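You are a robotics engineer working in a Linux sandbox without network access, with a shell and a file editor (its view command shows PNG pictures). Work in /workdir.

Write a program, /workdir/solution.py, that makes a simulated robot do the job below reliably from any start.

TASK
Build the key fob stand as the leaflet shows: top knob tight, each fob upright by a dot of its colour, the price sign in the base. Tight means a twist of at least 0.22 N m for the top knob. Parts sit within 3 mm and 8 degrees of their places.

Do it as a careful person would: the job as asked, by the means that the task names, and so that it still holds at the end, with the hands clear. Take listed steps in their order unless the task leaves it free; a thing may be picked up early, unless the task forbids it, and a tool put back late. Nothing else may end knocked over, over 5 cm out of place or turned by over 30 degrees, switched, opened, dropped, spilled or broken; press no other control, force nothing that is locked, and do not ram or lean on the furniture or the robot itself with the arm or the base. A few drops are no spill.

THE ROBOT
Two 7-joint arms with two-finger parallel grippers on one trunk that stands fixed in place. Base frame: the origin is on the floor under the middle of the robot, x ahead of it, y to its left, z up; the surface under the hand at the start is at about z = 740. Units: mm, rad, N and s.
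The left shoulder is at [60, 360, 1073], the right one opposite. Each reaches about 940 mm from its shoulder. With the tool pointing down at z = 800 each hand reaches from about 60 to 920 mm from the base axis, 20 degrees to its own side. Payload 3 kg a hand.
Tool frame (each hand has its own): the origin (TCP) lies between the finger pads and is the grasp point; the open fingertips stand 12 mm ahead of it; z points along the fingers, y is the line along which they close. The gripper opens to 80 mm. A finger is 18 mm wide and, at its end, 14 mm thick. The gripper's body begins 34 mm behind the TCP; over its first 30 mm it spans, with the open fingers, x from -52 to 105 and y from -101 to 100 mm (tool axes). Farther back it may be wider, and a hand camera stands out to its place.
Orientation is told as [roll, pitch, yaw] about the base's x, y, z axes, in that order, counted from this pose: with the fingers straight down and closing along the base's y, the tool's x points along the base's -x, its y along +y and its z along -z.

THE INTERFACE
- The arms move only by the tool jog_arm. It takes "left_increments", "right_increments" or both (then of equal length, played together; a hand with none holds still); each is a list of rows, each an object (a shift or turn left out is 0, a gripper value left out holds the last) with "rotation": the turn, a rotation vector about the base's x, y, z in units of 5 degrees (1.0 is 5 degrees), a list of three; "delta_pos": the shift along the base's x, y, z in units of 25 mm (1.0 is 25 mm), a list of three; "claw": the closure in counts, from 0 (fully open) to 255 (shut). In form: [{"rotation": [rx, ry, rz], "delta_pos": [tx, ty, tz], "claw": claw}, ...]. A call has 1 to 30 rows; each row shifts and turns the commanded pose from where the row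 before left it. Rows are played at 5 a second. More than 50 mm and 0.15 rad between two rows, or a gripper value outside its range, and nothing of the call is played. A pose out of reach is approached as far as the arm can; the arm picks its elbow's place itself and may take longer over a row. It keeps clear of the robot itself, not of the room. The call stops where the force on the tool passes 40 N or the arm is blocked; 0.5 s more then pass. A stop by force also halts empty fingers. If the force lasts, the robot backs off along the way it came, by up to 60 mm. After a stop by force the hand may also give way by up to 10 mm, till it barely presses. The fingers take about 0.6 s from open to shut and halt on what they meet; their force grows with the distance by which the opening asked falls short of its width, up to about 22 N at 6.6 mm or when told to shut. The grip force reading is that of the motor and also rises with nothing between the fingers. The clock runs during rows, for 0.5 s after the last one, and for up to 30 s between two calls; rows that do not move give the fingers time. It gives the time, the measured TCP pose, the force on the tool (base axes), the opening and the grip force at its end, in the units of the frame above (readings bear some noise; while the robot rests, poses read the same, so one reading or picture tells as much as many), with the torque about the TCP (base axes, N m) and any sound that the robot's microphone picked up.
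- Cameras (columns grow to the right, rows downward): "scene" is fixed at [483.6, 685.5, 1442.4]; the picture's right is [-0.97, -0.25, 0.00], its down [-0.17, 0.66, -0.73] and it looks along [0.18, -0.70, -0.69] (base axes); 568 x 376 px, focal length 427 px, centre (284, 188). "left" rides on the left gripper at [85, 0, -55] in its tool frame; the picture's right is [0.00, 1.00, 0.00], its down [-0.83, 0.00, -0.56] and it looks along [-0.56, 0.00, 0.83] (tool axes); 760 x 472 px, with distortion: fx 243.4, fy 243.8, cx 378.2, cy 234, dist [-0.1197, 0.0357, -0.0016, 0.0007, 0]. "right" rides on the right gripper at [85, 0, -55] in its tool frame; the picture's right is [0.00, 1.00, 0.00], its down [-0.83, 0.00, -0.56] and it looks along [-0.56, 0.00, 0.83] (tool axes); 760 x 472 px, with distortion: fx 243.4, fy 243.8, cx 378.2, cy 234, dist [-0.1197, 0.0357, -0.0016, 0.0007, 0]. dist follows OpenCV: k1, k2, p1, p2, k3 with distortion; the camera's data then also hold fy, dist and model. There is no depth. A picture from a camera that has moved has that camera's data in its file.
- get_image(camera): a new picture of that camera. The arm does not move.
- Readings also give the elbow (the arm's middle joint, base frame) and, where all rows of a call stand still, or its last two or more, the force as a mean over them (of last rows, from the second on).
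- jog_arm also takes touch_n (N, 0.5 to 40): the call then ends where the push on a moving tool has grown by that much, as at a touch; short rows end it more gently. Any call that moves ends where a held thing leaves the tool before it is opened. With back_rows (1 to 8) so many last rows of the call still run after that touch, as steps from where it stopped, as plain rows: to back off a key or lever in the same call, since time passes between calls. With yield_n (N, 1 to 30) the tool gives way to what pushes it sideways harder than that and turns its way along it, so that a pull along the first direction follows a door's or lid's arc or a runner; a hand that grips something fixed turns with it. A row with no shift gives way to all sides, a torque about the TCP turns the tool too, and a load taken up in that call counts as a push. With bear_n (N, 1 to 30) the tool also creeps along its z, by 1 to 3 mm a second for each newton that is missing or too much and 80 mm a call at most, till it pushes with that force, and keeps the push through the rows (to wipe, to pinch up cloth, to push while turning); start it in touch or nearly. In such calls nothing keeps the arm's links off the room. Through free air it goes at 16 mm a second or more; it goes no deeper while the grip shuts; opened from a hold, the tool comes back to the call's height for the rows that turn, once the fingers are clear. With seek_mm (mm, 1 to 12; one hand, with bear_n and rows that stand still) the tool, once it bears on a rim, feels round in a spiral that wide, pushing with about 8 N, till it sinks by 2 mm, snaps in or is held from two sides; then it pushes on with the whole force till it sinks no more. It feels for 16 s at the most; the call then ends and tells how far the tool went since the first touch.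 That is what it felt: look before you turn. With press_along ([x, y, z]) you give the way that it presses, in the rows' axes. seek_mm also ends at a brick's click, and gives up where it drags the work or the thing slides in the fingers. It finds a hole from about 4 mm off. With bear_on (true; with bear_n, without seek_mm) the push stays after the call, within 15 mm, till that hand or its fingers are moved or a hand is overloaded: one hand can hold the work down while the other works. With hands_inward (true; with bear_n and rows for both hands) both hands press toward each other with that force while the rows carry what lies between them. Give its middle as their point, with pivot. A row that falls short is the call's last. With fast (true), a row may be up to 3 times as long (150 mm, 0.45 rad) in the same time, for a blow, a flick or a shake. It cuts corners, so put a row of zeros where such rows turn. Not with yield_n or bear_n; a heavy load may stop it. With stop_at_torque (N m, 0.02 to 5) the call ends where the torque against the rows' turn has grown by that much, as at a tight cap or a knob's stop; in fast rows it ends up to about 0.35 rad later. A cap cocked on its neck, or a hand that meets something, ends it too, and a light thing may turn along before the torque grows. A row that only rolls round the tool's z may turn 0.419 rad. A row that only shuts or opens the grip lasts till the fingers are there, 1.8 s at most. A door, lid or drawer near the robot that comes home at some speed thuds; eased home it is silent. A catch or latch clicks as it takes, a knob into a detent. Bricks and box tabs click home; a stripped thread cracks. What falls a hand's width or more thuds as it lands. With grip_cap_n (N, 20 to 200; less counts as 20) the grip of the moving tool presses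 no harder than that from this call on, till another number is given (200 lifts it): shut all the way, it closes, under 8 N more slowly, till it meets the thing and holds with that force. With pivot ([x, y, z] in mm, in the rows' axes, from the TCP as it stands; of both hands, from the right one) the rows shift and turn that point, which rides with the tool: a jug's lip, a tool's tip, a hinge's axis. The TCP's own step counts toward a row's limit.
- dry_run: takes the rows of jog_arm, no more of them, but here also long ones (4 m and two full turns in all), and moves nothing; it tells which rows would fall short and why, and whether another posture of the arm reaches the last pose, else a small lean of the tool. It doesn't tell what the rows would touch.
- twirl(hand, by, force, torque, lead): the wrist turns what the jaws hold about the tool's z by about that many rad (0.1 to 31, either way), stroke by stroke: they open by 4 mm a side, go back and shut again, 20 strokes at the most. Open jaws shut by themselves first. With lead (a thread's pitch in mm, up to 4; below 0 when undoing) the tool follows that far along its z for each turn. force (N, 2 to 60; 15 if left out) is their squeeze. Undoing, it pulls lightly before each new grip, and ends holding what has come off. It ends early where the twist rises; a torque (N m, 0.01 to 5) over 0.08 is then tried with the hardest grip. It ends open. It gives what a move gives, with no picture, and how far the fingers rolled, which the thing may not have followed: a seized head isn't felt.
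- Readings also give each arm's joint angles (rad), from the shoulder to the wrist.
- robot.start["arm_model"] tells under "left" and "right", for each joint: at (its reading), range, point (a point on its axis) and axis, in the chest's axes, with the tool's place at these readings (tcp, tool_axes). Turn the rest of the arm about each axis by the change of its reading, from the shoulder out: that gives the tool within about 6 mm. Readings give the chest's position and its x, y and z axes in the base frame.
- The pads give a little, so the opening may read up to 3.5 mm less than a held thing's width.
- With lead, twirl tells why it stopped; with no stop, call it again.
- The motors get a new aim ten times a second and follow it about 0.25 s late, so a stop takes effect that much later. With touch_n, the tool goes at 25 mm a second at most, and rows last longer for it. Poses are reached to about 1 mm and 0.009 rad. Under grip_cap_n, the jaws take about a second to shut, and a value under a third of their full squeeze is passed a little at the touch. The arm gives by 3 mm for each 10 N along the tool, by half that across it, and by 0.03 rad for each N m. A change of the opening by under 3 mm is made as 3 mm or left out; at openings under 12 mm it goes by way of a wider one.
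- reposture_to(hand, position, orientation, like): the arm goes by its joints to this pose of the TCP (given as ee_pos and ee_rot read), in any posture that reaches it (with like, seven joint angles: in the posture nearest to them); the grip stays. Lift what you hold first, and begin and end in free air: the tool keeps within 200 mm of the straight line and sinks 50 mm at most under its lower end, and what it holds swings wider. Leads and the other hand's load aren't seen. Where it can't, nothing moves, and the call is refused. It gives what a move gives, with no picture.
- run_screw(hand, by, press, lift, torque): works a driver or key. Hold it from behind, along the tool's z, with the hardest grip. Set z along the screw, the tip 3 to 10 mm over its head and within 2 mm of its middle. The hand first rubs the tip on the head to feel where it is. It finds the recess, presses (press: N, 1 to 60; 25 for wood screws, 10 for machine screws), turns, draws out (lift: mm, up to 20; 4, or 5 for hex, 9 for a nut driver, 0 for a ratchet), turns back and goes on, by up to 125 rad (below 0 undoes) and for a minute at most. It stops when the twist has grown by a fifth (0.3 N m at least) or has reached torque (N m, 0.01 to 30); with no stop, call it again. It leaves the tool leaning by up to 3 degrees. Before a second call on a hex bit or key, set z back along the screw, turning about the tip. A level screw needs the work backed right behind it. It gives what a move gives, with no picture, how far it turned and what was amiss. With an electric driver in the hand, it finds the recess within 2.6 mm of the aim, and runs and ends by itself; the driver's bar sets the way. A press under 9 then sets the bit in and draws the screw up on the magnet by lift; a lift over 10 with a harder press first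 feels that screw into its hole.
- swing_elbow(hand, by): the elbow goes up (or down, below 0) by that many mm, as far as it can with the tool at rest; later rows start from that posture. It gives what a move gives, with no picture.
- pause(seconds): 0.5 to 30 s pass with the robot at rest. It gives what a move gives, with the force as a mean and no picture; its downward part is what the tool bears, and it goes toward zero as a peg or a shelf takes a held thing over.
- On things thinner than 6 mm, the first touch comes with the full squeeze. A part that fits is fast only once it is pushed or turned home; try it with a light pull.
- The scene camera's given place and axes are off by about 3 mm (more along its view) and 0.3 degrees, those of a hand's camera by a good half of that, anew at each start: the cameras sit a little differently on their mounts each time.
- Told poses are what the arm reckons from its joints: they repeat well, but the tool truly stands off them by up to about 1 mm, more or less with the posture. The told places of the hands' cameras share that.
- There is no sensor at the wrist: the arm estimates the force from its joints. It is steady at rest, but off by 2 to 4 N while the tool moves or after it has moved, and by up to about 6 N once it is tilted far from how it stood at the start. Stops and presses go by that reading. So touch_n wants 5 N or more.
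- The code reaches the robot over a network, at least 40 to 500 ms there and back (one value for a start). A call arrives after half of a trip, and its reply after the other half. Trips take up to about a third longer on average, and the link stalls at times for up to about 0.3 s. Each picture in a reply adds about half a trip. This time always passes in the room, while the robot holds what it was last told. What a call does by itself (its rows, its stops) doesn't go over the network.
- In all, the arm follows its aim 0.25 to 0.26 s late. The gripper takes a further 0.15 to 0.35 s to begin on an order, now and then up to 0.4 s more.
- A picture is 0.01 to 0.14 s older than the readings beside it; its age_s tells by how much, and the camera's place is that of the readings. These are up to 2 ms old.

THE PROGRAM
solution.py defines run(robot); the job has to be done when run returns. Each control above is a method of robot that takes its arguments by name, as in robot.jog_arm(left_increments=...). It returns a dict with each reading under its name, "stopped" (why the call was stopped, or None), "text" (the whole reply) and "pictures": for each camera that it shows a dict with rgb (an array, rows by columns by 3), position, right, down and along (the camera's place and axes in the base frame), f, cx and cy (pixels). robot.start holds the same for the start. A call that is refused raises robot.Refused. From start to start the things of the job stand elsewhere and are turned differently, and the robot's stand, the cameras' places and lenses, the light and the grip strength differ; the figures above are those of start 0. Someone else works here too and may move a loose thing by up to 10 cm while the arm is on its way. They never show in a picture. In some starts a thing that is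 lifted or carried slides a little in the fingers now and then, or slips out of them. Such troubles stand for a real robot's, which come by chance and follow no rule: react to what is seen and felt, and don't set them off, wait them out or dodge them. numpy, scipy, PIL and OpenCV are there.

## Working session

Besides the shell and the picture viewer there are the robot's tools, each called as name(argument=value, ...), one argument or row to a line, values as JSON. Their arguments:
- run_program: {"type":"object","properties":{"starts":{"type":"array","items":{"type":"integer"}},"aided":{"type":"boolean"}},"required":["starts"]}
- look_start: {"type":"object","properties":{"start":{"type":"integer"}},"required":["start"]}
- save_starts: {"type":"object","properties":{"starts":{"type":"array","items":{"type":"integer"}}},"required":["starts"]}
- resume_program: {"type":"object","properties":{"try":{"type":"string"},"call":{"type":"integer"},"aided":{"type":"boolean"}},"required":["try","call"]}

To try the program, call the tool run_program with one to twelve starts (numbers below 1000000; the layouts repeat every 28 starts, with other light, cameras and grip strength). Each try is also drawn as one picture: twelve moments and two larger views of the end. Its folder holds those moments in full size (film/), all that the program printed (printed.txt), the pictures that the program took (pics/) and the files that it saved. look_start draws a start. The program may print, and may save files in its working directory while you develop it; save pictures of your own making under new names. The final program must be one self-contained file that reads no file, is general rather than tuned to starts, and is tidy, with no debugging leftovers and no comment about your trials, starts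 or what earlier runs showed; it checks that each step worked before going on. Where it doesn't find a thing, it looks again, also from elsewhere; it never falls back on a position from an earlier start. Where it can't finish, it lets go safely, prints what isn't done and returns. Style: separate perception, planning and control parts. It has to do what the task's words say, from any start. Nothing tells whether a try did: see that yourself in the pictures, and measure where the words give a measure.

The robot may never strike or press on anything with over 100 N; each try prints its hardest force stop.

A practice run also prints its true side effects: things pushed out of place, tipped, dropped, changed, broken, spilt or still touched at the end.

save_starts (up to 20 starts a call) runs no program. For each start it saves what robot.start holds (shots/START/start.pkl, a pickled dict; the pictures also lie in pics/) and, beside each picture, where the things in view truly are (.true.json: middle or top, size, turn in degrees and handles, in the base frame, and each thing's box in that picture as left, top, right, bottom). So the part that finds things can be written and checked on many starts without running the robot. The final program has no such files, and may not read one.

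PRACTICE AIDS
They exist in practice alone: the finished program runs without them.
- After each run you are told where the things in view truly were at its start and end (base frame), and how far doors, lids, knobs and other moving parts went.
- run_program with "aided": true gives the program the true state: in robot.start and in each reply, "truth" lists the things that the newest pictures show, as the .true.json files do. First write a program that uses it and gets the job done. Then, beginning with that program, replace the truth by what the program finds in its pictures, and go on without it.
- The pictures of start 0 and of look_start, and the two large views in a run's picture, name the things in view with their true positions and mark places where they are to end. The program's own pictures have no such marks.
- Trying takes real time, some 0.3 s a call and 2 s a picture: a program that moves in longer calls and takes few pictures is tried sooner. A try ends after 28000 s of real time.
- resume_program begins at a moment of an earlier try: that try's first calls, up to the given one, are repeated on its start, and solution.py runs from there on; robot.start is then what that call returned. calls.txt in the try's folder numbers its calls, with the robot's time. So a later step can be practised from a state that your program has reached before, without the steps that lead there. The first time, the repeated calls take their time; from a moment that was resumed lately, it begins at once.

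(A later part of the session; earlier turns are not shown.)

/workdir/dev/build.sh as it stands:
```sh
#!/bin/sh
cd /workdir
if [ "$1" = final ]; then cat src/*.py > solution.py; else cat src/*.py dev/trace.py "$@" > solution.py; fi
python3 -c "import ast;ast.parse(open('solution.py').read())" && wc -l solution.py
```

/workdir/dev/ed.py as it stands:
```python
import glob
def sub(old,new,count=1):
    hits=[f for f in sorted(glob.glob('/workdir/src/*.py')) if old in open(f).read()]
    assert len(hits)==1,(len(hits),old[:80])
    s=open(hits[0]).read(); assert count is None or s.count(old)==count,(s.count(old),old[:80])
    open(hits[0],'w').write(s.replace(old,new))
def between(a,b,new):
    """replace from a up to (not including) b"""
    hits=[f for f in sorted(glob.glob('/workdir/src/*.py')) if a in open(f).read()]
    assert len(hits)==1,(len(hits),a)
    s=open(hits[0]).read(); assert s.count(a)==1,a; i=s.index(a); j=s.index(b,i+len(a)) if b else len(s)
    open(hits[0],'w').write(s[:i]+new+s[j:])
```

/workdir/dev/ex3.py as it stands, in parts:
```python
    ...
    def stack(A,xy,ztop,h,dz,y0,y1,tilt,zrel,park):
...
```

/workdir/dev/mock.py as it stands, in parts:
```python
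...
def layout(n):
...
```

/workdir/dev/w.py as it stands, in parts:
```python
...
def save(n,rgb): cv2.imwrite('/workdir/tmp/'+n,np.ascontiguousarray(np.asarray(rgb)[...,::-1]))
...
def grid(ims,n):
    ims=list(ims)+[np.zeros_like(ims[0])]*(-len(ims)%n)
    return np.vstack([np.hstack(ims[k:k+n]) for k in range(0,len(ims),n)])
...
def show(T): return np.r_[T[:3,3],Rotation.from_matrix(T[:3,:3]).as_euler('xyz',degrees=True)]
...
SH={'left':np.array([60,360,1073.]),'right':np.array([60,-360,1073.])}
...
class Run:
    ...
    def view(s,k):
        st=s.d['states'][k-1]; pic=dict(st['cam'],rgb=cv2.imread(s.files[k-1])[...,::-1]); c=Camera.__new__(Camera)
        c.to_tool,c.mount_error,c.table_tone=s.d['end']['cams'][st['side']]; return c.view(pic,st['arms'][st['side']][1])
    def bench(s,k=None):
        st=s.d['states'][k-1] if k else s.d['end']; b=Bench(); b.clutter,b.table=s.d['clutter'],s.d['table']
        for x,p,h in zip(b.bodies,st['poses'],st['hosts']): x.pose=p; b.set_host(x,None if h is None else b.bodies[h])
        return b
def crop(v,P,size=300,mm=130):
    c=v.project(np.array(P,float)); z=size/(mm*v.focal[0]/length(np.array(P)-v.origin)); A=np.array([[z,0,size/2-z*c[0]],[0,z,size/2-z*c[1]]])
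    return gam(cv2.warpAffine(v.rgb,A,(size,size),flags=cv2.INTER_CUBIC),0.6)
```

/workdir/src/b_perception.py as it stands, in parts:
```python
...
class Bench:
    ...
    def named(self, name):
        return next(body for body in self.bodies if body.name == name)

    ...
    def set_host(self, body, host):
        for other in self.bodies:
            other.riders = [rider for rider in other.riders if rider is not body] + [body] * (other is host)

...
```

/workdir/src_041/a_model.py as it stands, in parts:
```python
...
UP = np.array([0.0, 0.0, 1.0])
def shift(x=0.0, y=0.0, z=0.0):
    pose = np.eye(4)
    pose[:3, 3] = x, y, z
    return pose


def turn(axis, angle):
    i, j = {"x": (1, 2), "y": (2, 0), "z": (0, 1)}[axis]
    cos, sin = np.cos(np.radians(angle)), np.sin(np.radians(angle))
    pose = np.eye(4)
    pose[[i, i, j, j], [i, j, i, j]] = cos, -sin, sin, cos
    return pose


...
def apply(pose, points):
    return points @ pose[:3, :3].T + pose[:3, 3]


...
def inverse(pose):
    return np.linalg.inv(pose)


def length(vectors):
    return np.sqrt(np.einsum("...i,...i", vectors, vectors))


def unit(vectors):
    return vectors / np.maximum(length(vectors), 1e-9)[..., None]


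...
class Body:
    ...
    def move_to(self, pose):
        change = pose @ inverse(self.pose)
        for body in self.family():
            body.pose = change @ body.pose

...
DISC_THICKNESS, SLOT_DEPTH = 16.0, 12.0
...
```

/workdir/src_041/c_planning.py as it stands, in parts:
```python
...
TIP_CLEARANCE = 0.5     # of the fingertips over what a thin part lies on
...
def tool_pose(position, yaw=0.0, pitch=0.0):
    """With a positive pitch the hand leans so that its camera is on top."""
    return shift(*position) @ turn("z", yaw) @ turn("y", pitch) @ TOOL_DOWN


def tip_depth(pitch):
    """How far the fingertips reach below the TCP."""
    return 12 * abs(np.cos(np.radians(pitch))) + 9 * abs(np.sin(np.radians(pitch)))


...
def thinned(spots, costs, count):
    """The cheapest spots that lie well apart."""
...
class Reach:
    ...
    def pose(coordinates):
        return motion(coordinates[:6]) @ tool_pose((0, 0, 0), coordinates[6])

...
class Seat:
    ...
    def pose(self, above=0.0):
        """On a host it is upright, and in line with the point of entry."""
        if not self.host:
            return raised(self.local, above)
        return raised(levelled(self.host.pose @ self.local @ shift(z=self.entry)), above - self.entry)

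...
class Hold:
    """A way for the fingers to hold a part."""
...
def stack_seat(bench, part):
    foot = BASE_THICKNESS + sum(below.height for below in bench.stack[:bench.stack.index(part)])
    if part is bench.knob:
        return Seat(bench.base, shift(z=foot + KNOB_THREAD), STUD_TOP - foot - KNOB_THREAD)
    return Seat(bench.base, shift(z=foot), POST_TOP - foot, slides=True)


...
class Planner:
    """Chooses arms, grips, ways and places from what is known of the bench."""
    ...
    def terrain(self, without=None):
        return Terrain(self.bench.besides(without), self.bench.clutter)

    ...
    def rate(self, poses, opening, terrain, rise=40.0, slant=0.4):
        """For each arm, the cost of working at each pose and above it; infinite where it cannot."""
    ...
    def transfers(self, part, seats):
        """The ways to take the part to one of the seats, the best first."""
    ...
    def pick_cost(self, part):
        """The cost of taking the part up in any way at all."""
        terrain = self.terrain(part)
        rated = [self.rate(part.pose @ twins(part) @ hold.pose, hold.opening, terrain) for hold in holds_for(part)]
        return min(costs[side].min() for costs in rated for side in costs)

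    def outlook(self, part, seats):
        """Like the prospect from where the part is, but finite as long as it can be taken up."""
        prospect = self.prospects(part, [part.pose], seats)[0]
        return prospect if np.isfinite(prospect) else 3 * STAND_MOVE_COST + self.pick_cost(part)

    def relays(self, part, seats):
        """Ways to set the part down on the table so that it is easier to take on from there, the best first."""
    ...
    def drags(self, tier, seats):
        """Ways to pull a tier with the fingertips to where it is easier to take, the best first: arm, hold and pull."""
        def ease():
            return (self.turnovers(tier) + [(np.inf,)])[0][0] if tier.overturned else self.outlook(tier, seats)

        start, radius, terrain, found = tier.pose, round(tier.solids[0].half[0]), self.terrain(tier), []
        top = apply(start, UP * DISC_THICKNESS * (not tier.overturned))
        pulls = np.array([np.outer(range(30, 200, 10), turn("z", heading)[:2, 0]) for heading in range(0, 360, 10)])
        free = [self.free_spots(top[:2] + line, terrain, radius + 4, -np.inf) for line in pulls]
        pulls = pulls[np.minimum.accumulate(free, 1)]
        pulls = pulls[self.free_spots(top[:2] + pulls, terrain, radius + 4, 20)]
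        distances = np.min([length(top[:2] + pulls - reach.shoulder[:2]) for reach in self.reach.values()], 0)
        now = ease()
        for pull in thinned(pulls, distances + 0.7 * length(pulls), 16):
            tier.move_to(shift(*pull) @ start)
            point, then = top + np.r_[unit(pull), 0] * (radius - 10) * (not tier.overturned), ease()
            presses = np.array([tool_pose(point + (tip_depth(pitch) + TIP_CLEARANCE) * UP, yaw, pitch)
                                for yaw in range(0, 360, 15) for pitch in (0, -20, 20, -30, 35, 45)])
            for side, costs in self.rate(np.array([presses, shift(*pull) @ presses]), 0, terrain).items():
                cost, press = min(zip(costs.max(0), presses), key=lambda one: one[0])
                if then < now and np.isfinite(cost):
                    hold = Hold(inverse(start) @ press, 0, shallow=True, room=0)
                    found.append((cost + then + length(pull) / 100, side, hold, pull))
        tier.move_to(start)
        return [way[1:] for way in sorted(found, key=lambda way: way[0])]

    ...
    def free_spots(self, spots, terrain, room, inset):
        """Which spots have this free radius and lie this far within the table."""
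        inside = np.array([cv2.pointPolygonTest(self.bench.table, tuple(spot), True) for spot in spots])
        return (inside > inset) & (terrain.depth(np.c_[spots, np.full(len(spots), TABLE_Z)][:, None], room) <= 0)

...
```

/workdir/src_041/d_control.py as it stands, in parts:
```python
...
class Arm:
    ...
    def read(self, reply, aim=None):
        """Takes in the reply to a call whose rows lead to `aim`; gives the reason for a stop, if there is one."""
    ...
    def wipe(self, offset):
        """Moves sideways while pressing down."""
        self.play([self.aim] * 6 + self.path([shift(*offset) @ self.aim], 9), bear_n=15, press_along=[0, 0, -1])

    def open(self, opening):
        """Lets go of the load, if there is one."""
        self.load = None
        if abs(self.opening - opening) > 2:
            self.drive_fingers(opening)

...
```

```bash
cd /workdir && cat > tmp/d2.py <<'EOF'
__name__='x'
exec(open('/workdir/dev/mock.py').read())
print=builtins.print
cases=[(4,875,-10),(5,950,-252),(16,881,-3),(18,937,-117),(13,904,-21)]
for n,x,y in cases:
    B=layout(n); P=Planner(B,SH)
    tier=B.named('small tier')
    for part in B.stack[:3]:
        part.move_to(stack_seat(B,part).pose()); B.set_host(part,B.base)
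    old=tier.pose[:2,3].copy()
    print(n,'old outlook',P.outlook(tier,[stack_seat(B,tier)]),P.pick_cost(tier))
    tier.move_to(shift(*(np.array([x,y])-old))@tier.pose); start=tier.pose
    T=P.terrain(tier); R=round(tier.solids[0].half[0]); top=apply(tier.pose,UP*DISC_THICKNESS)
    pulls = np.array([np.outer(range(30, 200, 10), turn("z", heading)[:2, 0]) for heading in range(0, 360, 10)])
    free = [P.free_spots(top[:2] + line, T, R + 4, -np.inf) for line in pulls]
    pulls = pulls[np.minimum.accumulate(free, 1)]
    pulls = pulls[P.free_spots(top[:2] + pulls, T, R + 4, 20)] if len(pulls) else pulls
    distances = np.min([length(top[:2] + pulls - reach.shoulder[:2]) for reach in P.reach.values()], 0)
    for pull in thinned(pulls, distances + 0.7 * length(pulls), 16):
        tier.move_to(shift(*pull) @ start)
        point, then = top + np.r_[unit(pull), 0] * (R - 10), P.outlook(tier,[stack_seat(B,tier)])
        presses = np.array([tool_pose(point + (tip_depth(pitch) + TIP_CLEARANCE) * UP, yaw, pitch)
                                for yaw in range(0, 360, 15) for pitch in (0, -20, 20, -30, 35, 45)])
        r=P.rate(np.array([presses, shift(*pull) @ presses]), 0, T)
        print('   ',pull.round(),(top[:2]+pull).round(),round(then,1),{s:(c[0].min().round(1),c[1].min().round(1),c.max(0).min().round(1)) for s,c in r.items()})
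EOF
timeout 550 python3 tmp/d2.py | sed 's/np.float64//g'; grep -n "self.table" src/*.py; grep -n "WORK_AREA =" src/*.py
```

```text
4 old outlook 4.024276553250779 2.487278972751248
    [-61. -35.] [814. -45.] 7.2 {'left': ((inf), (inf), (inf)), 'right': ((2.1), (1.9), (inf))}
    [-45. -78.] [830. -88.] 2.3 {'left': ((inf), (inf), (inf)), 'right': ((2.5), (1.7), (inf))}
    [-15. -26.] [860. -36.] 5.9 {'left': ((inf), (inf), (inf)), 'right': ((2.5), (1.4), (inf))}
5 old outlook 6.003571197458444 3.952264995040286
    [-85. -31.] [ 865. -283.] 4.5 {'left': ((inf), (inf), (inf)), 'right': ((2.6), (0.8), (inf))}
    [-69.  12.] [ 881. -240.] 3.2 {'left': ((inf), (inf), (inf)), 'right': ((2.7), (3.0), (inf))}
16 old outlook 2.657061050210225 1.8570610621311536
    [-113.   65.] [768.  62.] 1.0 {'left': ((1.1), (0.2), (inf)), 'right': ((2.7), (2.6), (inf))}
    [-75.  27.] [806.  24.] 1.8 {'left': ((1.2), (0.5), (inf)), 'right': ((3.2), (5.0), (inf))}
    [-71.  84.] [810.  81.] 3.7 {'left': ((1.7), (3.8), (inf)), 'right': ((inf), (9.0), (inf))}
18 old outlook 4.7655047748551755 2.144926464298176
    [-113.   41.] [824. -76.] 8.7 {'left': ((inf), (inf), (inf)), 'right': ((3.1), (2.5), (inf))}
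    [-66.  24.] [871. -93.] 4.1 {'left': ((inf), (inf), (inf)), 'right': ((3.1), (1.5), (inf))}
    [-58.  69.] [879. -48.] inf {'left': ((inf), (inf), (inf)), 'right': ((inf), (5.7), (inf))}
13 old outlook 4.1484890868641315 1.474911569126447
    [-122.  -44.] [782. -65.] 5.4 {'left': ((inf), (inf), (inf)), 'right': ((3.0), (1.5), (inf))}
    [-75. -27.] [829. -48.] 2.1 {'left': ((inf), (inf), (inf)), 'right': ((3.0), (2.0), (inf))}
    [-28. -10.] [876. -31.] inf {'left': ((inf), (6.3), (inf)), 'right': ((3.0), (1.9), (3.0))}
src/b_perception.py:42:        self.table_tone = np.float32(table_tone)
src/b_perception.py:62:        return np.stack([(red + green + blue) / 3, red - green, green - blue], -1) - self.table_tone
src/b_perception.py:90:        self.mount_error, self.table_tone = np.zeros(3), np.zeros(3)
src/b_perception.py:94:        return View(picture, hand, self.mount_error, self.table_tone)
src/b_perception.py:110:        self.table_tone = np.percentile(tones, 30, axis=0)
src/b_perception.py:112:            apart = length(tones[:, 1:] - self.table_tone[1:])
src/b_perception.py:113:            self.table_tone = np.median(tones[apart <= np.percentile(apart, 40)], 0)
src/b_perception.py:494:        self.table = None       # an outline within which there surely is table
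src/b_perception.py:528:            self.table = outline(np.vstack([thing.surface(10) for thing in things]))
src/c_planning.py:430:        stops = self.table_seats(part, resting_attitudes(part, part.tipped))
src/c_planning.py:485:        seats = self.table_seats(part, resting_attitudes(part, True) + [(as_it_is, False)])
src/b_perception.py:10:WORK_AREA = (330.0, 1140.0, -690.0, 750.0)
```

```bash
cd /workdir && cat > tmp/e1.py <<'EOF'
exec(open('/workdir/dev/ed.py').read())
between('''            for side, costs in self.rate(np.array([presses, shift(*pull) @ presses]), 0, terrain).items():''','''        tier.move_to(start)
        return [way[1:]''','''            # A hand that leans to reach far may have room for only a share of the way.
            for share in (1, 0.6, 0.3) if then < now else ():
                for side, costs in self.rate(np.array([presses, shift(*share * pull) @ presses]), 0, terrain).items():
                    cost, press = min(zip(costs.max(0), presses), key=lambda one: one[0])
                    if np.isfinite(cost):
                        hold = Hold(inverse(start) @ press, 0, shallow=True, room=0)
                        found.append((cost + then + length(pull) / 100 - 10 * share, side, hold, share * pull))
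''')
sub("9), bear_n=15, press_along","9), bear_n=10, press_along")
EOF
python3 tmp/e1.py && dev/build.sh && cat > tmp/d3.py <<'EOF'
__name__='x'
exec(open('/workdir/dev/mock.py').read())
print=builtins.print
import time
cases=[(4,875,-10),(4,917,-38),(5,950,-252),(5,966,-254),(16,881,-3),(18,937,-117),(13,904,-21),(6,918,-36),(20,926,-129),(7,927,-5)]
for n,x,y in cases:
    B=layout(n); P=Planner(B,SH)
    tier=B.named('small tier')
    for part in B.stack[:3]:
        part.move_to(stack_seat(B,part).pose()); B.set_host(part,B.base)
    old=tier.pose[:2,3].copy()
    tier.move_to(shift(*(np.array([x,y])-old))@tier.pose); seats=[stack_seat(B,tier)]
    out=[]; t=time.time()
    for k in range(5):
        if P.transfers(tier,seats) or P.relays(tier,seats): out.append('OK'); break
        d=P.drags(tier,seats)
        if not d: out.append('none'); break
        out.append(d[0][2].round().tolist()); tier.move_to(shift(*d[0][2])@tier.pose)
    print(n,x,y,out,round(time.time()-t),flush=True)
EOF
timeout 560 python3 tmp/d3.py
```

```text
2396 solution.py
4 875 -10 [[-9.0, -16.0], 'OK'] 7
4 917 -38 [[-17.0, -6.0], [-38.0, -32.0], 'OK'] 13
5 950 -252 [[-21.0, 4.0], 'none'] 10
5 966 -254 [[-35.0, 6.0], 'none'] 10
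16 881 -3 [[-45.0, 16.0], 'OK'] 6
18 937 -117 [[-20.0, 7.0], [-28.0, 10.0], 'OK'] 12
13 904 -21 [[-23.0, -8.0], [-10.0, -28.0], 'OK'] 13
6 918 -36 [[-18.0, -11.0], [-26.0, -15.0], 'OK'] 14
20 926 -129 ['none'] 4
7 927 -5 ['none'] 10
```

```bash
cd /workdir && ls runs | grep -E '^04' ; grep -l "has been moved\|not where it was" runs/0[34]*/printed.txt 2>/dev/null | wc -l; grep -h "Trying again" runs/0[34]*/printed.txt | sort | uniq -c | sort -rn | head -30
```

```text
040_start82
041_start100
041_start101
041_start102
041_start103
041_start92
041_start93
041_start94
041_start95
041_start96
041_start97
041_start98
041_start99
9
      1 [99] Trying again, as no arm can take the small tier to its place.
      1 [96] Trying again, as no arm can take the large tier to its place.
      1 [93] Trying again, as no arm can take the small tier to its place.
      1 [90] Trying again, as no arm can take the large tier to its place.
      1 [84] Trying again, as no arm can take the large tier to its place.
      1 [78] Trying again, as no arm can take the large tier to its place.
      1 [327] Trying again, as no arm can take the small tier to its place.
      1 [312] Trying again, as no arm can take the small tier to its place.
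      1 [297] Trying again, as no arm can take the small tier to its place.
      1 [282] Trying again, as no arm can take the small tier to its place.
      1 [267] Trying again, as no arm can take the small tier to its place.
      1 [249] Trying again, as no arm can take the small tier to its place.
      1 [234] Trying again, as no arm can take the small tier to its place.
      1 [218] Trying again, as no arm can take the small tier to its place.
      1 [202] Trying again, as no arm can take the small tier to its place.
      1 [186] Trying again, as no arm can take the small tier to its place.
      1 [171] Trying again, as no arm can take the small tier to its place.
      1 [156] Trying again, as no arm can take the small tier to its place.
      1 [151] Trying again, as no arm can take the large tier to its place.
      1 [145] Trying again, as no arm can take the large tier to its place.
      1 [140] Trying again, as no arm can take the small tier to its place.
      1 [139] Trying again, as no arm can take the large tier to its place.
      1 [133] Trying again, as no arm can take the large tier to its place.
      1 [127] Trying again, as no arm can take the large tier to its place.
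      1 [125] Trying again, as no arm can take the small tier to its place.
      1 [120] Trying again, as no arm can take the large tier to its place.
      1 [114] Trying again, as no arm can take the large tier to its place.
      1 [108] Trying again, as no arm can take the large tier to its place.
      1 [105] Trying again, as no arm can take the small tier to its place.
      1 [102] Trying again, as no arm can take the large tier to its place.
```

```bash
cd /workdir && grep -n "^class \|^def \|    def " src/b_perception.py && sed -n '/^class Hunt/,$p' src/b_perception.py
```

```text
14:def camera_pose(picture):
21:def odds_of_colours(tones):
30:class View:
33:    def __init__(self, picture, hand, mount_error=np.zeros(3), table_tone=np.zeros(3)):
44:    def project(self, points):
56:    def shows(self, pixels, border=3):
60:    def tones(self, rgb):
65:    def colour_odds(self):
68:    def render(self, bodies, colours=()):
81:    def behind_hand(self):
85:class Camera:
88:    def __init__(self, picture, tool):
92:    def view(self, picture, opening):
96:    def calibrate(self, shots):
116:def sample(image, pixels, how=cv2.INTER_LINEAR):
121:class Edges:
129:def visible_edges(view, bodies, scene):
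150:def measure_edges(view, bodies, scene, reach):
177:def solve_edges(edges, frame, spread, so_far, window):
193:def fit(body, views, others, spread, frame=None):
220:class TopView:
223:    def __init__(self, views, area=WORK_AREA, cell=CELL):
228:    def sights(self, z):
236:    def layer(self, z, colour):
247:    def probes(self, body):
258:        def choose(mask, outside):
269:    def vote(self, probes):
277:    def proposals(self, body, attitudes):
293:    def sightings(self, body, attitudes, others, count=5):
304:    def clutter(self, bodies):
321:def skin(body):
337:class Hunt:
340:    def __init__(self, part, views, others):
351:    def evidence(self, points, colours):
359:    def scores(self, poses):
369:    def patches(self, area):
379:    def climb(self, point):
383:        def jolted(poses, distance, angle):
400:    def proposals(self, area):
410:    def turned_round(self, pose):
414:    def sighting(self, pose, spread, bonus=0.0):
421:    def telltales_seen(self, pose):
434:    def right_way_round(self, pose):
438:def end_for_end(part):
442:def righted(part, pose, square=False):
457:def standing(body):
462:def presence(body, views, others, least=0.0):
478:def outline(points):
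482:class Bench:
485:    def __init__(self):
496:    def named(self, name):
499:    def besides(self, body):
503:    def host_of(self, body):
506:    def whole_of(self, body):
510:    def set_host(self, body, host):
514:    def survey(self, views):
532:    def map_clutter(self, views):
543:    def refine(self, body, views):
550:    def sits(self, part, view):
558:    def missing(self, view):
563:    def grip_seen(self, part, view, grip):
575:    def search(self, body, views, around, radius):
591:    def hunt(self, part, views, area, likely):
603:    def resting(self, part, pose, gap):
class Hunt:
    """Looks for a part, in any attitude, where the pictures show colours that nothing else explains."""

    def __init__(self, part, views, others):
        self.part, self.views, self.others = part, views, others
        self.points, self.normals, colours = skin(part)
        self.palette, self.colours = np.unique(colours, return_inverse=True)
        self.layers = []
        at_best = np.diag(odds_of_colours(TONE_MEANS))[self.palette, None, None]
        for view in views:
            depth, explained = view.render(others + [view.hand], self.palette)
            likeness = np.minimum(view.colour_odds[self.palette] / at_best, 1)
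            self.layers.append((view, depth, likeness * (2 - np.array(explained)) - 1))

    def evidence(self, points, colours):
        """For each picture: from -1 to 1, whether it shows these colours at the points; and the way to its lens."""
        for view, depth, gains in self.layers:
            pixels, sight = view.project(points), view.origin - points
            seen = view.shows(pixels)
            columns, rows = np.moveaxis(np.where(seen[..., None], pixels + 0.5, 0).astype(int), -1, 0)
            yield gains[colours, rows, columns] * (seen & (length(sight) < depth[rows, columns] + 4)), unit(sight)

    def scores(self, poses):
        """The area, in all pictures, that bears out each pose of the part's middle; and the whole area."""
        points, normals = placed(poses, self.points), self.normals @ poses[:, :3, :3].transpose(0, 2, 1)
        score, area = 0.0, 0.0
        for gains, sight in self.evidence(points, self.colours):
            facing = np.maximum(np.einsum("npi,npi->np", normals, sight), 0)
            score = score + (facing * np.where(points[..., 2] < TABLE_Z - 3, -1, gains)).sum(1)
            area = area + facing.sum(1)
        return score, area

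    def patches(self, area):
        """Points at which the pictures agree on a patch of the part's main colour."""
        levels = TABLE_Z + np.array([5, 12, 20, 30, 42, 54, 66, 82, 100, 125, 150, 175, 205])
        grid = np.stack(np.meshgrid(np.arange(*area[:2], 5), np.arange(*area[2:], 5), levels, indexing="ij"), -1)
        main = np.searchsorted(self.palette, self.part.solids[0].colour)
        votes = ndimage.gaussian_filter(sum(gains for gains, _ in self.evidence(grid, main)),
                                        (self.part.solids[0].half[1] / 14,) * 2 + (0,))
        peaks = (votes == ndimage.maximum_filter(votes, (13, 13, 5))) & (votes > max(0.4 * votes.max(), 0))
        return grid[peaks][np.argsort(-votes[peaks])[:4]]

    def climb(self, point):
        """The poses near this point that explain most, found by trial from many attitudes."""
        random = np.random.default_rng(0)

        def jolted(poses, distance, angle):
            poses = poses.copy()
            poses[:, :3, 3] += random.normal(0, distance, (len(poses), 3))
            poses[:, :3, :3] @= Rotation.from_rotvec(random.normal(0, angle, (len(poses), 3)), degrees=True).as_matrix()
            return poses

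        lying = [turn("y", 90) @ turn("z", roll) for roll in (0, 90)]
        poses = np.array([shift(*point) @ turn("z", heading) @ attitude
                          for heading in range(0, 360, 3) for attitude in (np.eye(4), *lying)])
        poses = np.vstack([jolted(poses, 7, 5), jolted(poses, 7, 30)])
        for count, size in zip(np.geomspace(60, 6, 24).astype(int), np.geomspace(5, 0.5, 24)):
            poses = poses[np.argsort(-self.scores(poses)[0])[:count]]
            trials = np.array([poses] + [jolted(poses, size, 3 * size) for _ in range(240 // count)])
            best = self.scores(trials.reshape(-1, 4, 4))[0].reshape(-1, count).argmax(0)
            poses = trials[best, np.arange(count)]
        return poses

    def proposals(self, area):
        for poses in map(self.climb, self.patches(area)):
            score, whole = self.scores(poses)
            poses = poses[score > 0.2 * whole] @ shift(z=-self.part.height / 2)
            if self.part.symmetry == 90:
                poses = [pose @ turn("z", angle) for pose in poses[:1] for angle in range(0, 90, 8)]
            elif self.part.flat:
                poses = [*poses, *self.turned_round(poses[:3])]
            yield from poses

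    def turned_round(self, pose):
        """The pose in which the coloured body of the part lies end for end."""
        return pose @ shift(z=self.points[:, 2].min() + self.points[:, 2].max()) @ end_for_end(self.part)

    def sighting(self, pose, spread, bonus=0.0):
        """The pose as fitted to the pictures, after a score from 0 to 1."""
        trial = replace(self.part, pose=pose, riders=[])
        pose, support = fit(trial, self.views, self.others, spread, shift(*trial.middle))
        score, whole = self.scores((pose @ shift(z=trial.height / 2))[None])
        return float(np.sqrt(max(score[0] / whole[0], 0) * support)) + bonus, pose

    def telltales_seen(self, pose):
        """Above zero where the pictures show the part's dark marks at this pose, below where they lack them."""
        total = 0.0
        for (view, depth, _), (*points, normal) in itertools.product(self.layers, self.part.telltales):
            points = apply(pose, np.array(points))
            pixels, sight = np.int32(np.round(view.project(points))), view.origin - points[0]
            facing = unit(sight) @ pose[:3, :3] @ normal
            in_sight = view.shows(pixels).all() and depth[pixels[:, 1], pixels[:, 0]].min() > length(sight) - 15
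            if facing > 0.3 and in_sight:
                dark, plain = (view.tones(view.rgb[y - 2:y + 3, x - 2:x + 3])[..., 0].min() for x, y in pixels)
                total += facing * (min(plain - dark, 0.5) - 0.25)
        return total

    def right_way_round(self, pose):
        return max((pose, self.turned_round(pose)), key=self.telltales_seen)


def end_for_end(part):
    return shift(z=part.height) @ turn("y", 180)


def righted(part, pose, square=False):
    """A round part gets a level y axis and, if it may, its top end up. `square` makes its steepest axis plumb."""
    axes = pose[:3, :3]
    if not part.symmetry:
        axis = axes[:, 2] * (-1 if part.reversible and axes[2, 2] < 0 else 1)
        across = unit(np.cross(UP, axis) + (0, 1e-6, 0))
        axes = np.c_[np.cross(across, axis), across, axis]
    if square:
        steepest = axes[:, np.argmax(np.abs(axes[2]))]
        axes = Rotation.align_vectors(UP, steepest * np.sign(steepest[2]))[0].as_matrix() @ axes
    pose = shift(*apply(pose, UP * part.height / 2))
    pose[:3, :3] = axes
    return pose @ shift(z=-part.height / 2)


def standing(body):
    """The attitudes in which a body can stand on the table."""
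    return [shift(z=TABLE_Z) @ turn("z", angle) for angle in np.arange(0, body.symmetry or 1, 6)]


def presence(body, views, others, least=0.0):
    """From 0 to 1: do the colours bear out that the body is there? None unless that share of it is in sight."""
    others = [other for other in others if other is not body]
    points, with_it, without_it = body.surface(max(body.solids[0].half) / 7), [], []
    for view in views:
        pixels, rays = view.project(points), unit(points - view.origin)
        scenes = Scene(others + [view.hand, body]), Scene(others + [view.hand])
        there, gone = (scene.colours[scene.cast(view.origin, rays)[1]] for scene in scenes)
        telling = view.shows(pixels) & (there != gone) & (gone != UNKNOWN) & ~np.isin(there, [UNKNOWN, *HOLLOW])
        columns, rows = np.round(pixels[telling]).astype(int).T
        with_it.extend(view.colour_odds[there[telling], rows, columns])
        without_it.extend(view.colour_odds[gone[telling], rows, columns])
    in_sight = len(with_it) >= max(12, least * len(points))
    return float(np.mean(np.array(with_it) > np.maximum(without_it, 0.2))) if in_sight else None


def outline(points):
    return cv2.convexHull(np.float32(points[:, :2]))[:, 0]


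class Bench:
    """What is known of the things on the table."""

    def __init__(self):
        self.base, self.rack, self.holder = make_base(), make_rack(), make_holder()
        self.stack = [make_sleeve("short sleeve", "walnut", 20), make_tier("large tier", 190),
                      make_sleeve("long sleeve", "walnut", 54), make_tier("small tier", 112),
                      make_sleeve("orange sleeve", "orange", 44), make_knob()]
        self.knob, self.fobs, self.sign = self.stack[-1], list(self.rack.riders), self.holder.riders[0]
        self.parts = [*self.stack, *self.fobs, self.sign]
        self.bodies = [self.base, self.rack, self.holder, *self.parts]
        self.clutter = []       # outlines of strange things, each with the height of its top
        self.table = None       # an outline within which there surely is table

    def named(self, name):
        return next(body for body in self.bodies if body.name == name)

    def besides(self, body):
        family = body.family() if body else []
        return [other for other in self.bodies if other not in family]

    def host_of(self, body):
        return next((host for host in self.bodies if body in host.riders), None)

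    def whole_of(self, body):
        host = self.host_of(body)
        return self.whole_of(host) if host else body

    def set_host(self, body, host):
        for other in self.bodies:
            other.riders = [rider for rider in other.riders if rider is not body] + [body] * (other is host)

    def survey(self, views):
        """Finds all things, the big ones and the surest first; returns those that it cannot find."""
        top, found = TopView(views), []
        things = [self.base, self.rack, self.holder, *self.stack]
        for round_ones in (False, True):
            known = [body for thing in found for body in thing.family()]
            sightings = [(score, pose, body) for body in things if (body.symmetry == 0) == round_ones
                         for score, pose in top.sightings(body, standing(body), known)]
            for score, pose, body in sorted(sightings, key=lambda sighting: -sighting[0]):
                taken = any(length(pose[:3, 3] - other.pose[:3, 3]) < 28 for other in found)
                if score > SIGHTED and body not in found and not taken:
                    body.move_to(pose)
                    found.append(body)
        if len(found) == len(things):
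            self.table = outline(np.vstack([thing.surface(10) for thing in things]))
            self.map_clutter(views)
        return [thing for thing in things if thing not in found]

    def map_clutter(self, views):
        top = TopView(views, cell=6)
        heights = top.clutter(self.bodies)
        # A flat patch of strange colour looks tall as well, but a rack is set up with room for a hand.
        for body in [*self.fobs, self.sign]:
            heights[length(top.grid - body.pose[:2, 3]) < 135] = 0
        self.clutter = [(top.grid[contour[:, 0, 1], contour[:, 0, 0]], TABLE_Z + height)
                        for height in np.unique(heights[heights > 0])
                        for contour in cv2.findContours(np.uint8(heights >= height), cv2.RETR_EXTERNAL,
                                                        cv2.CHAIN_APPROX_SIMPLE)[0]]

    def refine(self, body, views):
        """Measures a body that is about where it is thought to be; tells whether it is there."""
        pose, support = fit(body, views, self.bodies, LYING if body.tipped else FINE if self.host_of(body) else ROUGH)
        if support >= SUPPORTED:
            body.move_to(pose)
        return support >= SUPPORTED

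    def sits(self, part, view):
        """Whether a part is seen where it is thought to be; by its colour, if it shows no edges there."""
        pose, support = fit(part, [view], self.bodies, (1, 1, 3, 1, 1, 2))
        if not support:
            return (presence(part, [view], self.bodies) or 0) > 0.6
        offset, spin = step_between(part.pose, pose)
        return support >= SUPPORTED and length(offset) < 5.5 and length(spin) < 7

    def missing(self, view):
        """The loose parts that the picture shows to be gone from their places."""
        shares = {part: presence(part, [view], self.bodies, 0.3) for part in self.parts if not self.host_of(part)}
        return [part for part, share in shares.items() if share is not None and share < 0.1]

    def grip_seen(self, part, view, grip):
        """The grip as the picture shows it, or None where a flat part has swung too far to be made out."""
        frame = levelled(view.hand.pose)
        pose, support = fit(part, [view], self.bodies, (0.3, 0.3, 3, 0.3, 0.3, 0.3), frame)
        swung, swung_support = fit(part, [view], self.bodies, (2, 0.3, 3, 0.3, 5, 0.5), frame)
        if swung_support > support + 0.15:
            pose, support = swung, swung_support
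        offset, spin = step_between(part.pose, pose)
        if support >= SUPPORTED and (part.flat or max(length(offset), length(spin)) > 2.5):
            return inverse(pose) @ view.hand.pose
        return None if part.flat else grip

    def search(self, body, views, around, radius):
        """Looks for a body around a point; tells whether it is found."""
        area = np.clip(np.repeat(around[:2], 2) + np.array([-1, 1, -1, 1]) * radius,
                       np.repeat(WORK_AREA[::2], 2), np.repeat(WORK_AREA[1::2], 2))
        sightings = [] if body.flat else TopView(views, area).sightings(body, standing(body), self.besides(body))
        if body in self.parts:
            sightings = self.hunt(body, views, area, [pose for _, pose in sightings[:2]])
        score, pose = max(sightings + [(0, None)], key=lambda sighting: sighting[0])
        if score < SIGHTED:
            return False
        if body in self.parts:
            pose, host = self.resting(body, righted(body, pose), 0)
            self.set_host(body, host)
        body.move_to(pose)
        return True

    def hunt(self, part, views, area, likely):
        """Sightings of a part in any attitude. One in which it lies or stands squarely is preferred."""
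        hunt = Hunt(part, views, self.besides(part))
        free = [hunt.sighting(pose, (2, 2, 2, 6, 6, 6)) for pose in hunt.proposals(area)]
        likely = likely + [self.resting(part, righted(part, pose, square=True), 6)[0] for _, pose in free]
        square = [hunt.sighting(pose, LYING, RESTING_BONUS) for pose in likely]
        if self.host_of(part) and not part.tipped:
            square.append(hunt.sighting(part.pose, FINE, 2 * RESTING_BONUS))
        leaning = [(score, pose) for score, pose in free if np.abs(righted(part, pose)[2, :3]).max() < 0.99]
        return [(score, hunt.right_way_round(pose)) for score, pose in leaning + square
                if replace(part, pose=pose).surface(8)[:, 2].min() > TABLE_Z - 5]

    def resting(self, part, pose, gap):
        """The pose brought up out of what is under the part, or down on it by at most `gap`; and what that is."""
        trial, floor, host = replace(part, pose=pose), TABLE_Z, None
        for other in self.besides(part):
            depth = Scene([other]).cast(trial.middle, -UP[None])[0][0]
            if other.symmetry and not other.flat and depth < 40 and trial.middle[2] - depth > floor:
                floor, host = trial.middle[2] - depth, other
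        height = trial.surface(4)[:, 2].min() - floor
        on_post = length((trial.middle - self.base.middle)[:2]) < 8
        return raised(pose, -height * (-5 < height < gap)), self.base if on_post else host
```

```bash
cd /workdir && ls runs/041_start101 runs/041_start101/film | head -40; sed -n 1,200p dev/w.py; sed -n 45,75p runs/041_start101/calls.txt | cut -c1-200
```

```text
runs/041_start101:
calls.txt
film
film.png
log.txt
pics
printed.txt
solution.py
states.pkl

runs/041_start101/film:
00_0s.png
01_54s.png
02_107s.png
03_223s.png
04_468s.png
05_791s.png
06_1101s.png
07_1446s.png
08_1789s.png
09_2221s.png
10_2738s.png
11_3349s.png
import sys,pickle,json,glob,time,numpy as np,cv2
np.set_printoptions(precision=2,suppress=True,linewidth=200)
for _f in sorted(glob.glob('/workdir/src/*.py')): exec(compile(open(_f).read(),_f,'exec'),globals())
def save(n,rgb): cv2.imwrite('/workdir/tmp/'+n,np.ascontiguousarray(np.asarray(rgb)[...,::-1]))
def gam(im,g=0.7): return (255*(np.clip(im,0,255)/255.)**g).astype(np.uint8)
M3={'left':[-1.84,.76,-4.37,-2.02,.5,.54],'right':[-1.11,1.66,4.73,.04,.29,-2.67]}
def tool(l):
    T=np.eye(4); T[:3,:3]=l['R']; T[:3,3]=l['p']; return T
def view3(l,tone=(4.6,-.06,-.1)):
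    v=View(l['pic'],make_hand(l['w'],tool(l)),np.zeros(3),np.array(tone,np.float32)); m=np.array(M3[l['side']])
    v.origin=v.origin+v.axes.T@m[:3]; v.axes=Rotation.from_rotvec(m[3:]/1000).as_matrix().T@v.axes; return v
def overlay(v,bodies,others=(),z=3,size=None,allv=False):
    if allv: P=np.vstack([apply(b.pose,s.edges(1.5,apply(inverse(b.pose),v.origin))[0]) for b in bodies for s in b.solids])
    else: P=visible_edges(v,bodies,Scene(list(bodies)+[o for o in others if o not in bodies]+[v.hand]))[0]
    uv=v.project(P); uv=uv[v.shows(uv)]
    c=(uv.min(0)+uv.max(0))/2 if len(uv) else np.array([380,236.])
    if size: z=min(8,size/(np.ptp(uv,axis=0).max()+20)) if len(uv) else 1; w=h=size
    else: w,h=(int(k*z) for k in v.rgb.shape[1::-1]); c=np.array(v.rgb.shape[1::-1])/2
    A=np.array([[z,0,w/2-z*c[0]],[0,z,h/2-z*c[1]]])
    im=gam(cv2.warpAffine(v.rgb,A,(w,h),flags=cv2.INTER_CUBIC),0.6)
    for p in uv*z+A[:,2]: cv2.circle(im,(int(round(p[0])),int(round(p[1]))),1,(255,255,0),-1)
    return im
def grid(ims,n):
    ims=list(ims)+[np.zeros_like(ims[0])]*(-len(ims)%n)
    return np.vstack([np.hstack(ims[k:k+n]) for k in range(0,len(ims),n)])
def truth(layout):
    T={}
    for c in ('scene','left','right'):
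        for t in json.load(open(f'/workdir/shots/{layout%28}/pics/000_{c}.true.json'))['things']:
            l=T.setdefault(t['name'],[])
            if not any(np.allclose(t['centre'],o['centre'],atol=2) for o in l): l.append(t)
    return T
def at(x,y,yaw=0,z=740): return shift(x,y,z)@turn('z',yaw)
def show(T): return np.r_[T[:3,3],Rotation.from_matrix(T[:3,:3]).as_euler('xyz',degrees=True)]
def survey(s):
    S=pickle.load(open(f'/workdir/data/survey{s}.pkl','rb')); st=pickle.load(open(f'/workdir/shots/{s%28}/start.pkl','rb')); V=[]
    for side in ('left','right'):
        c=Camera(st['pictures'][side],tool(dict(p=st[side+'_ee_pos'],R=Rotation.from_euler('xyz',st[side+'_ee_rot']).as_matrix()@np.diag([-1.,1,-1]))))
        sh=[(l['pic'],l['w']) for l in S if l['side']==side]; c.calibrate(sh); V+=[c.view(*x) for x in sh]
    return V
def kit(): return [make_base(),make_rack(),make_tier('large tier',190),make_tier('small tier',112),make_holder(),make_sleeve('orange sleeve','orange',44),make_sleeve('long sleeve','walnut',54),make_sleeve('short sleeve','walnut',20),make_knob()]
def render(v,bodies):
    px=np.stack(np.meshgrid(np.arange(760),np.arange(472)),-1)
    flat=cv2.undistortPointsIter(((px-v.centre)/v.focal).reshape(-1,1,2),np.eye(3),v.distortion,None,None,(3,30,1e-7))
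    d,c=Scene(bodies).cast(v.origin,unit(np.c_[flat[:,0],np.ones(len(flat))])@v.axes); return d.reshape(472,760),c.reshape(472,760)
def world(s):
    P=pickle.load(open(f'/workdir/data/poses{s}.pkl','rb')); K=kit()
    for b in K: b.move_to(P[b.name])
    return K
SH={'left':np.array([60,360,1073.]),'right':np.array([60,-360,1073.])}
def ang(T): return Rotation.from_matrix((T@TOOL_DOWN)[:3,:3]).as_euler('xyz',degrees=True).round().astype(int)[1:]
def desc(t): return f"{t.side[0]} c{t.cost:.1f} {ang(t.pick_pose())}>{ang(t.place_pose(0))[1]} d{t.drop:.0f}"
class Run:
    def __init__(s,name):
        s.dir=sorted(glob.glob(f'/workdir/runs/*{name}'))[-1]; s.d=pickle.load(open(s.dir+'/states.pkl','rb'))
        s.files=[f for f in sorted(glob.glob(s.dir+'/pics/*.png')) if not f.split('/')[-1].startswith('000')]
        s.files=s.files[len(s.files)-len(s.d['states']):]
    def view(s,k):
        st=s.d['states'][k-1]; pic=dict(st['cam'],rgb=cv2.imread(s.files[k-1])[...,::-1]); c=Camera.__new__(Camera)
        c.to_tool,c.mount_error,c.table_tone=s.d['end']['cams'][st['side']]; return c.view(pic,st['arms'][st['side']][1])
    def bench(s,k=None):
        st=s.d['states'][k-1] if k else s.d['end']; b=Bench(); b.clutter,b.table=s.d['clutter'],s.d['table']
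        for x,p,h in zip(b.bodies,st['poses'],st['hosts']): x.pose=p; b.set_host(x,None if h is None else b.bodies[h])
        return b
def crop(v,P,size=300,mm=130):
    c=v.project(np.array(P,float)); z=size/(mm*v.focal[0]/length(np.array(P)-v.origin)); A=np.array([[z,0,size/2-z*c[0]],[0,z,size/2-z*c[1]]])
    return gam(cv2.warpAffine(v.rgb,A,(size,size),flags=cv2.INTER_CUBIC),0.6)
45 81.5 s jog_arm
46 82.0 s get_image
47 83.3 s jog_arm
48 85.2 s jog_arm
49 87.7 s jog_arm
50 89.5 s jog_arm
51 95.7 s jog_arm
52 96.1 s dry_run
53 101.4 s jog_arm
54 101.7 s dry_run
55 106.0 s jog_arm
56 106.3 s get_image
57 106.8 s dry_run
58 109.9 s jog_arm
59 110.2 s get_image
60 114.4 s dry_run
61 119.1 s jog_arm
62 119.4 s get_image
63 129.8 s dry_run
64 136.8 s jog_arm
65 137.1 s get_image
66 151.0 s dry_run
67 157.9 s jog_arm
68 161.8 s jog_arm
69 162.9 s jog_arm
70 163.2 s get_image
71 181.8 s dry_run
72 186.9 s jog_arm
73 189.5 s reposture_to
74 189.9 s dry_run
75 194.4 s jog_arm
```

```bash
cd /workdir && cat > tmp/v.py <<'EOF'
exec(open('/workdir/dev/w.py').read())
R=Run('041_start101')
n=sum('get_image' in l for l in open(R.dir+'/calls.txt').read().splitlines()[:52]); print(n,len(R.files))
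ims=[crop(R.view(k),(724,5,830),400,380) for k in range(n+1,n+7)]
save('a.png',grid(ims,3))
B=R.bench(n+1); print(show(B.base.pose),[ (p.name,show(p.pose)[:3]) for p in B.stack])
EOF
python3 tmp/v.py; cat runs/041_start101/printed.txt | cut -c1-160 | head -20
```

```text
13 204
[ 710.33   -2.24  739.75   -0.22    0.35 -161.27] [('short sleeve', array([710.51,  -2.94, 763.75])), ('large tier', array([711.3 ,  -0.57, 967.2 ])), ('long sleeve', array([570.43, 108.18, 740.  ])), ('small tier', array([ 836.35, -181.54,  740.  ])), ('orange sleeve', array([615.99, 269.06, 740.  ])), ('knob', array([547.94, 182.47, 740.  ]))]
[51] large tier has slipped from the fingers.
[101] large tier is not to be seen.
[150] large tier is not to be seen.
[225] large tier is not to be seen.
[264] large tier is not to be seen.
[329] large tier is not to be seen.
[378] large tier is not to be seen.
[417] large tier is not to be seen.
[482] large tier is not to be seen.
[516] large tier is not to be seen.
[583] large tier is not to be seen.
[648] large tier is not to be seen.
[692] large tier is not to be seen.
[754] large tier is not to be seen.
[790] large tier is not to be seen.
[790] Stopped, as the work does not get on.
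[793] Not done: large tier not in place, long sleeve not in place, small tier not in place, orange sleeve not in pla
calls 793 pics 204 sim 3349.2 real 4388 heard [37]
```

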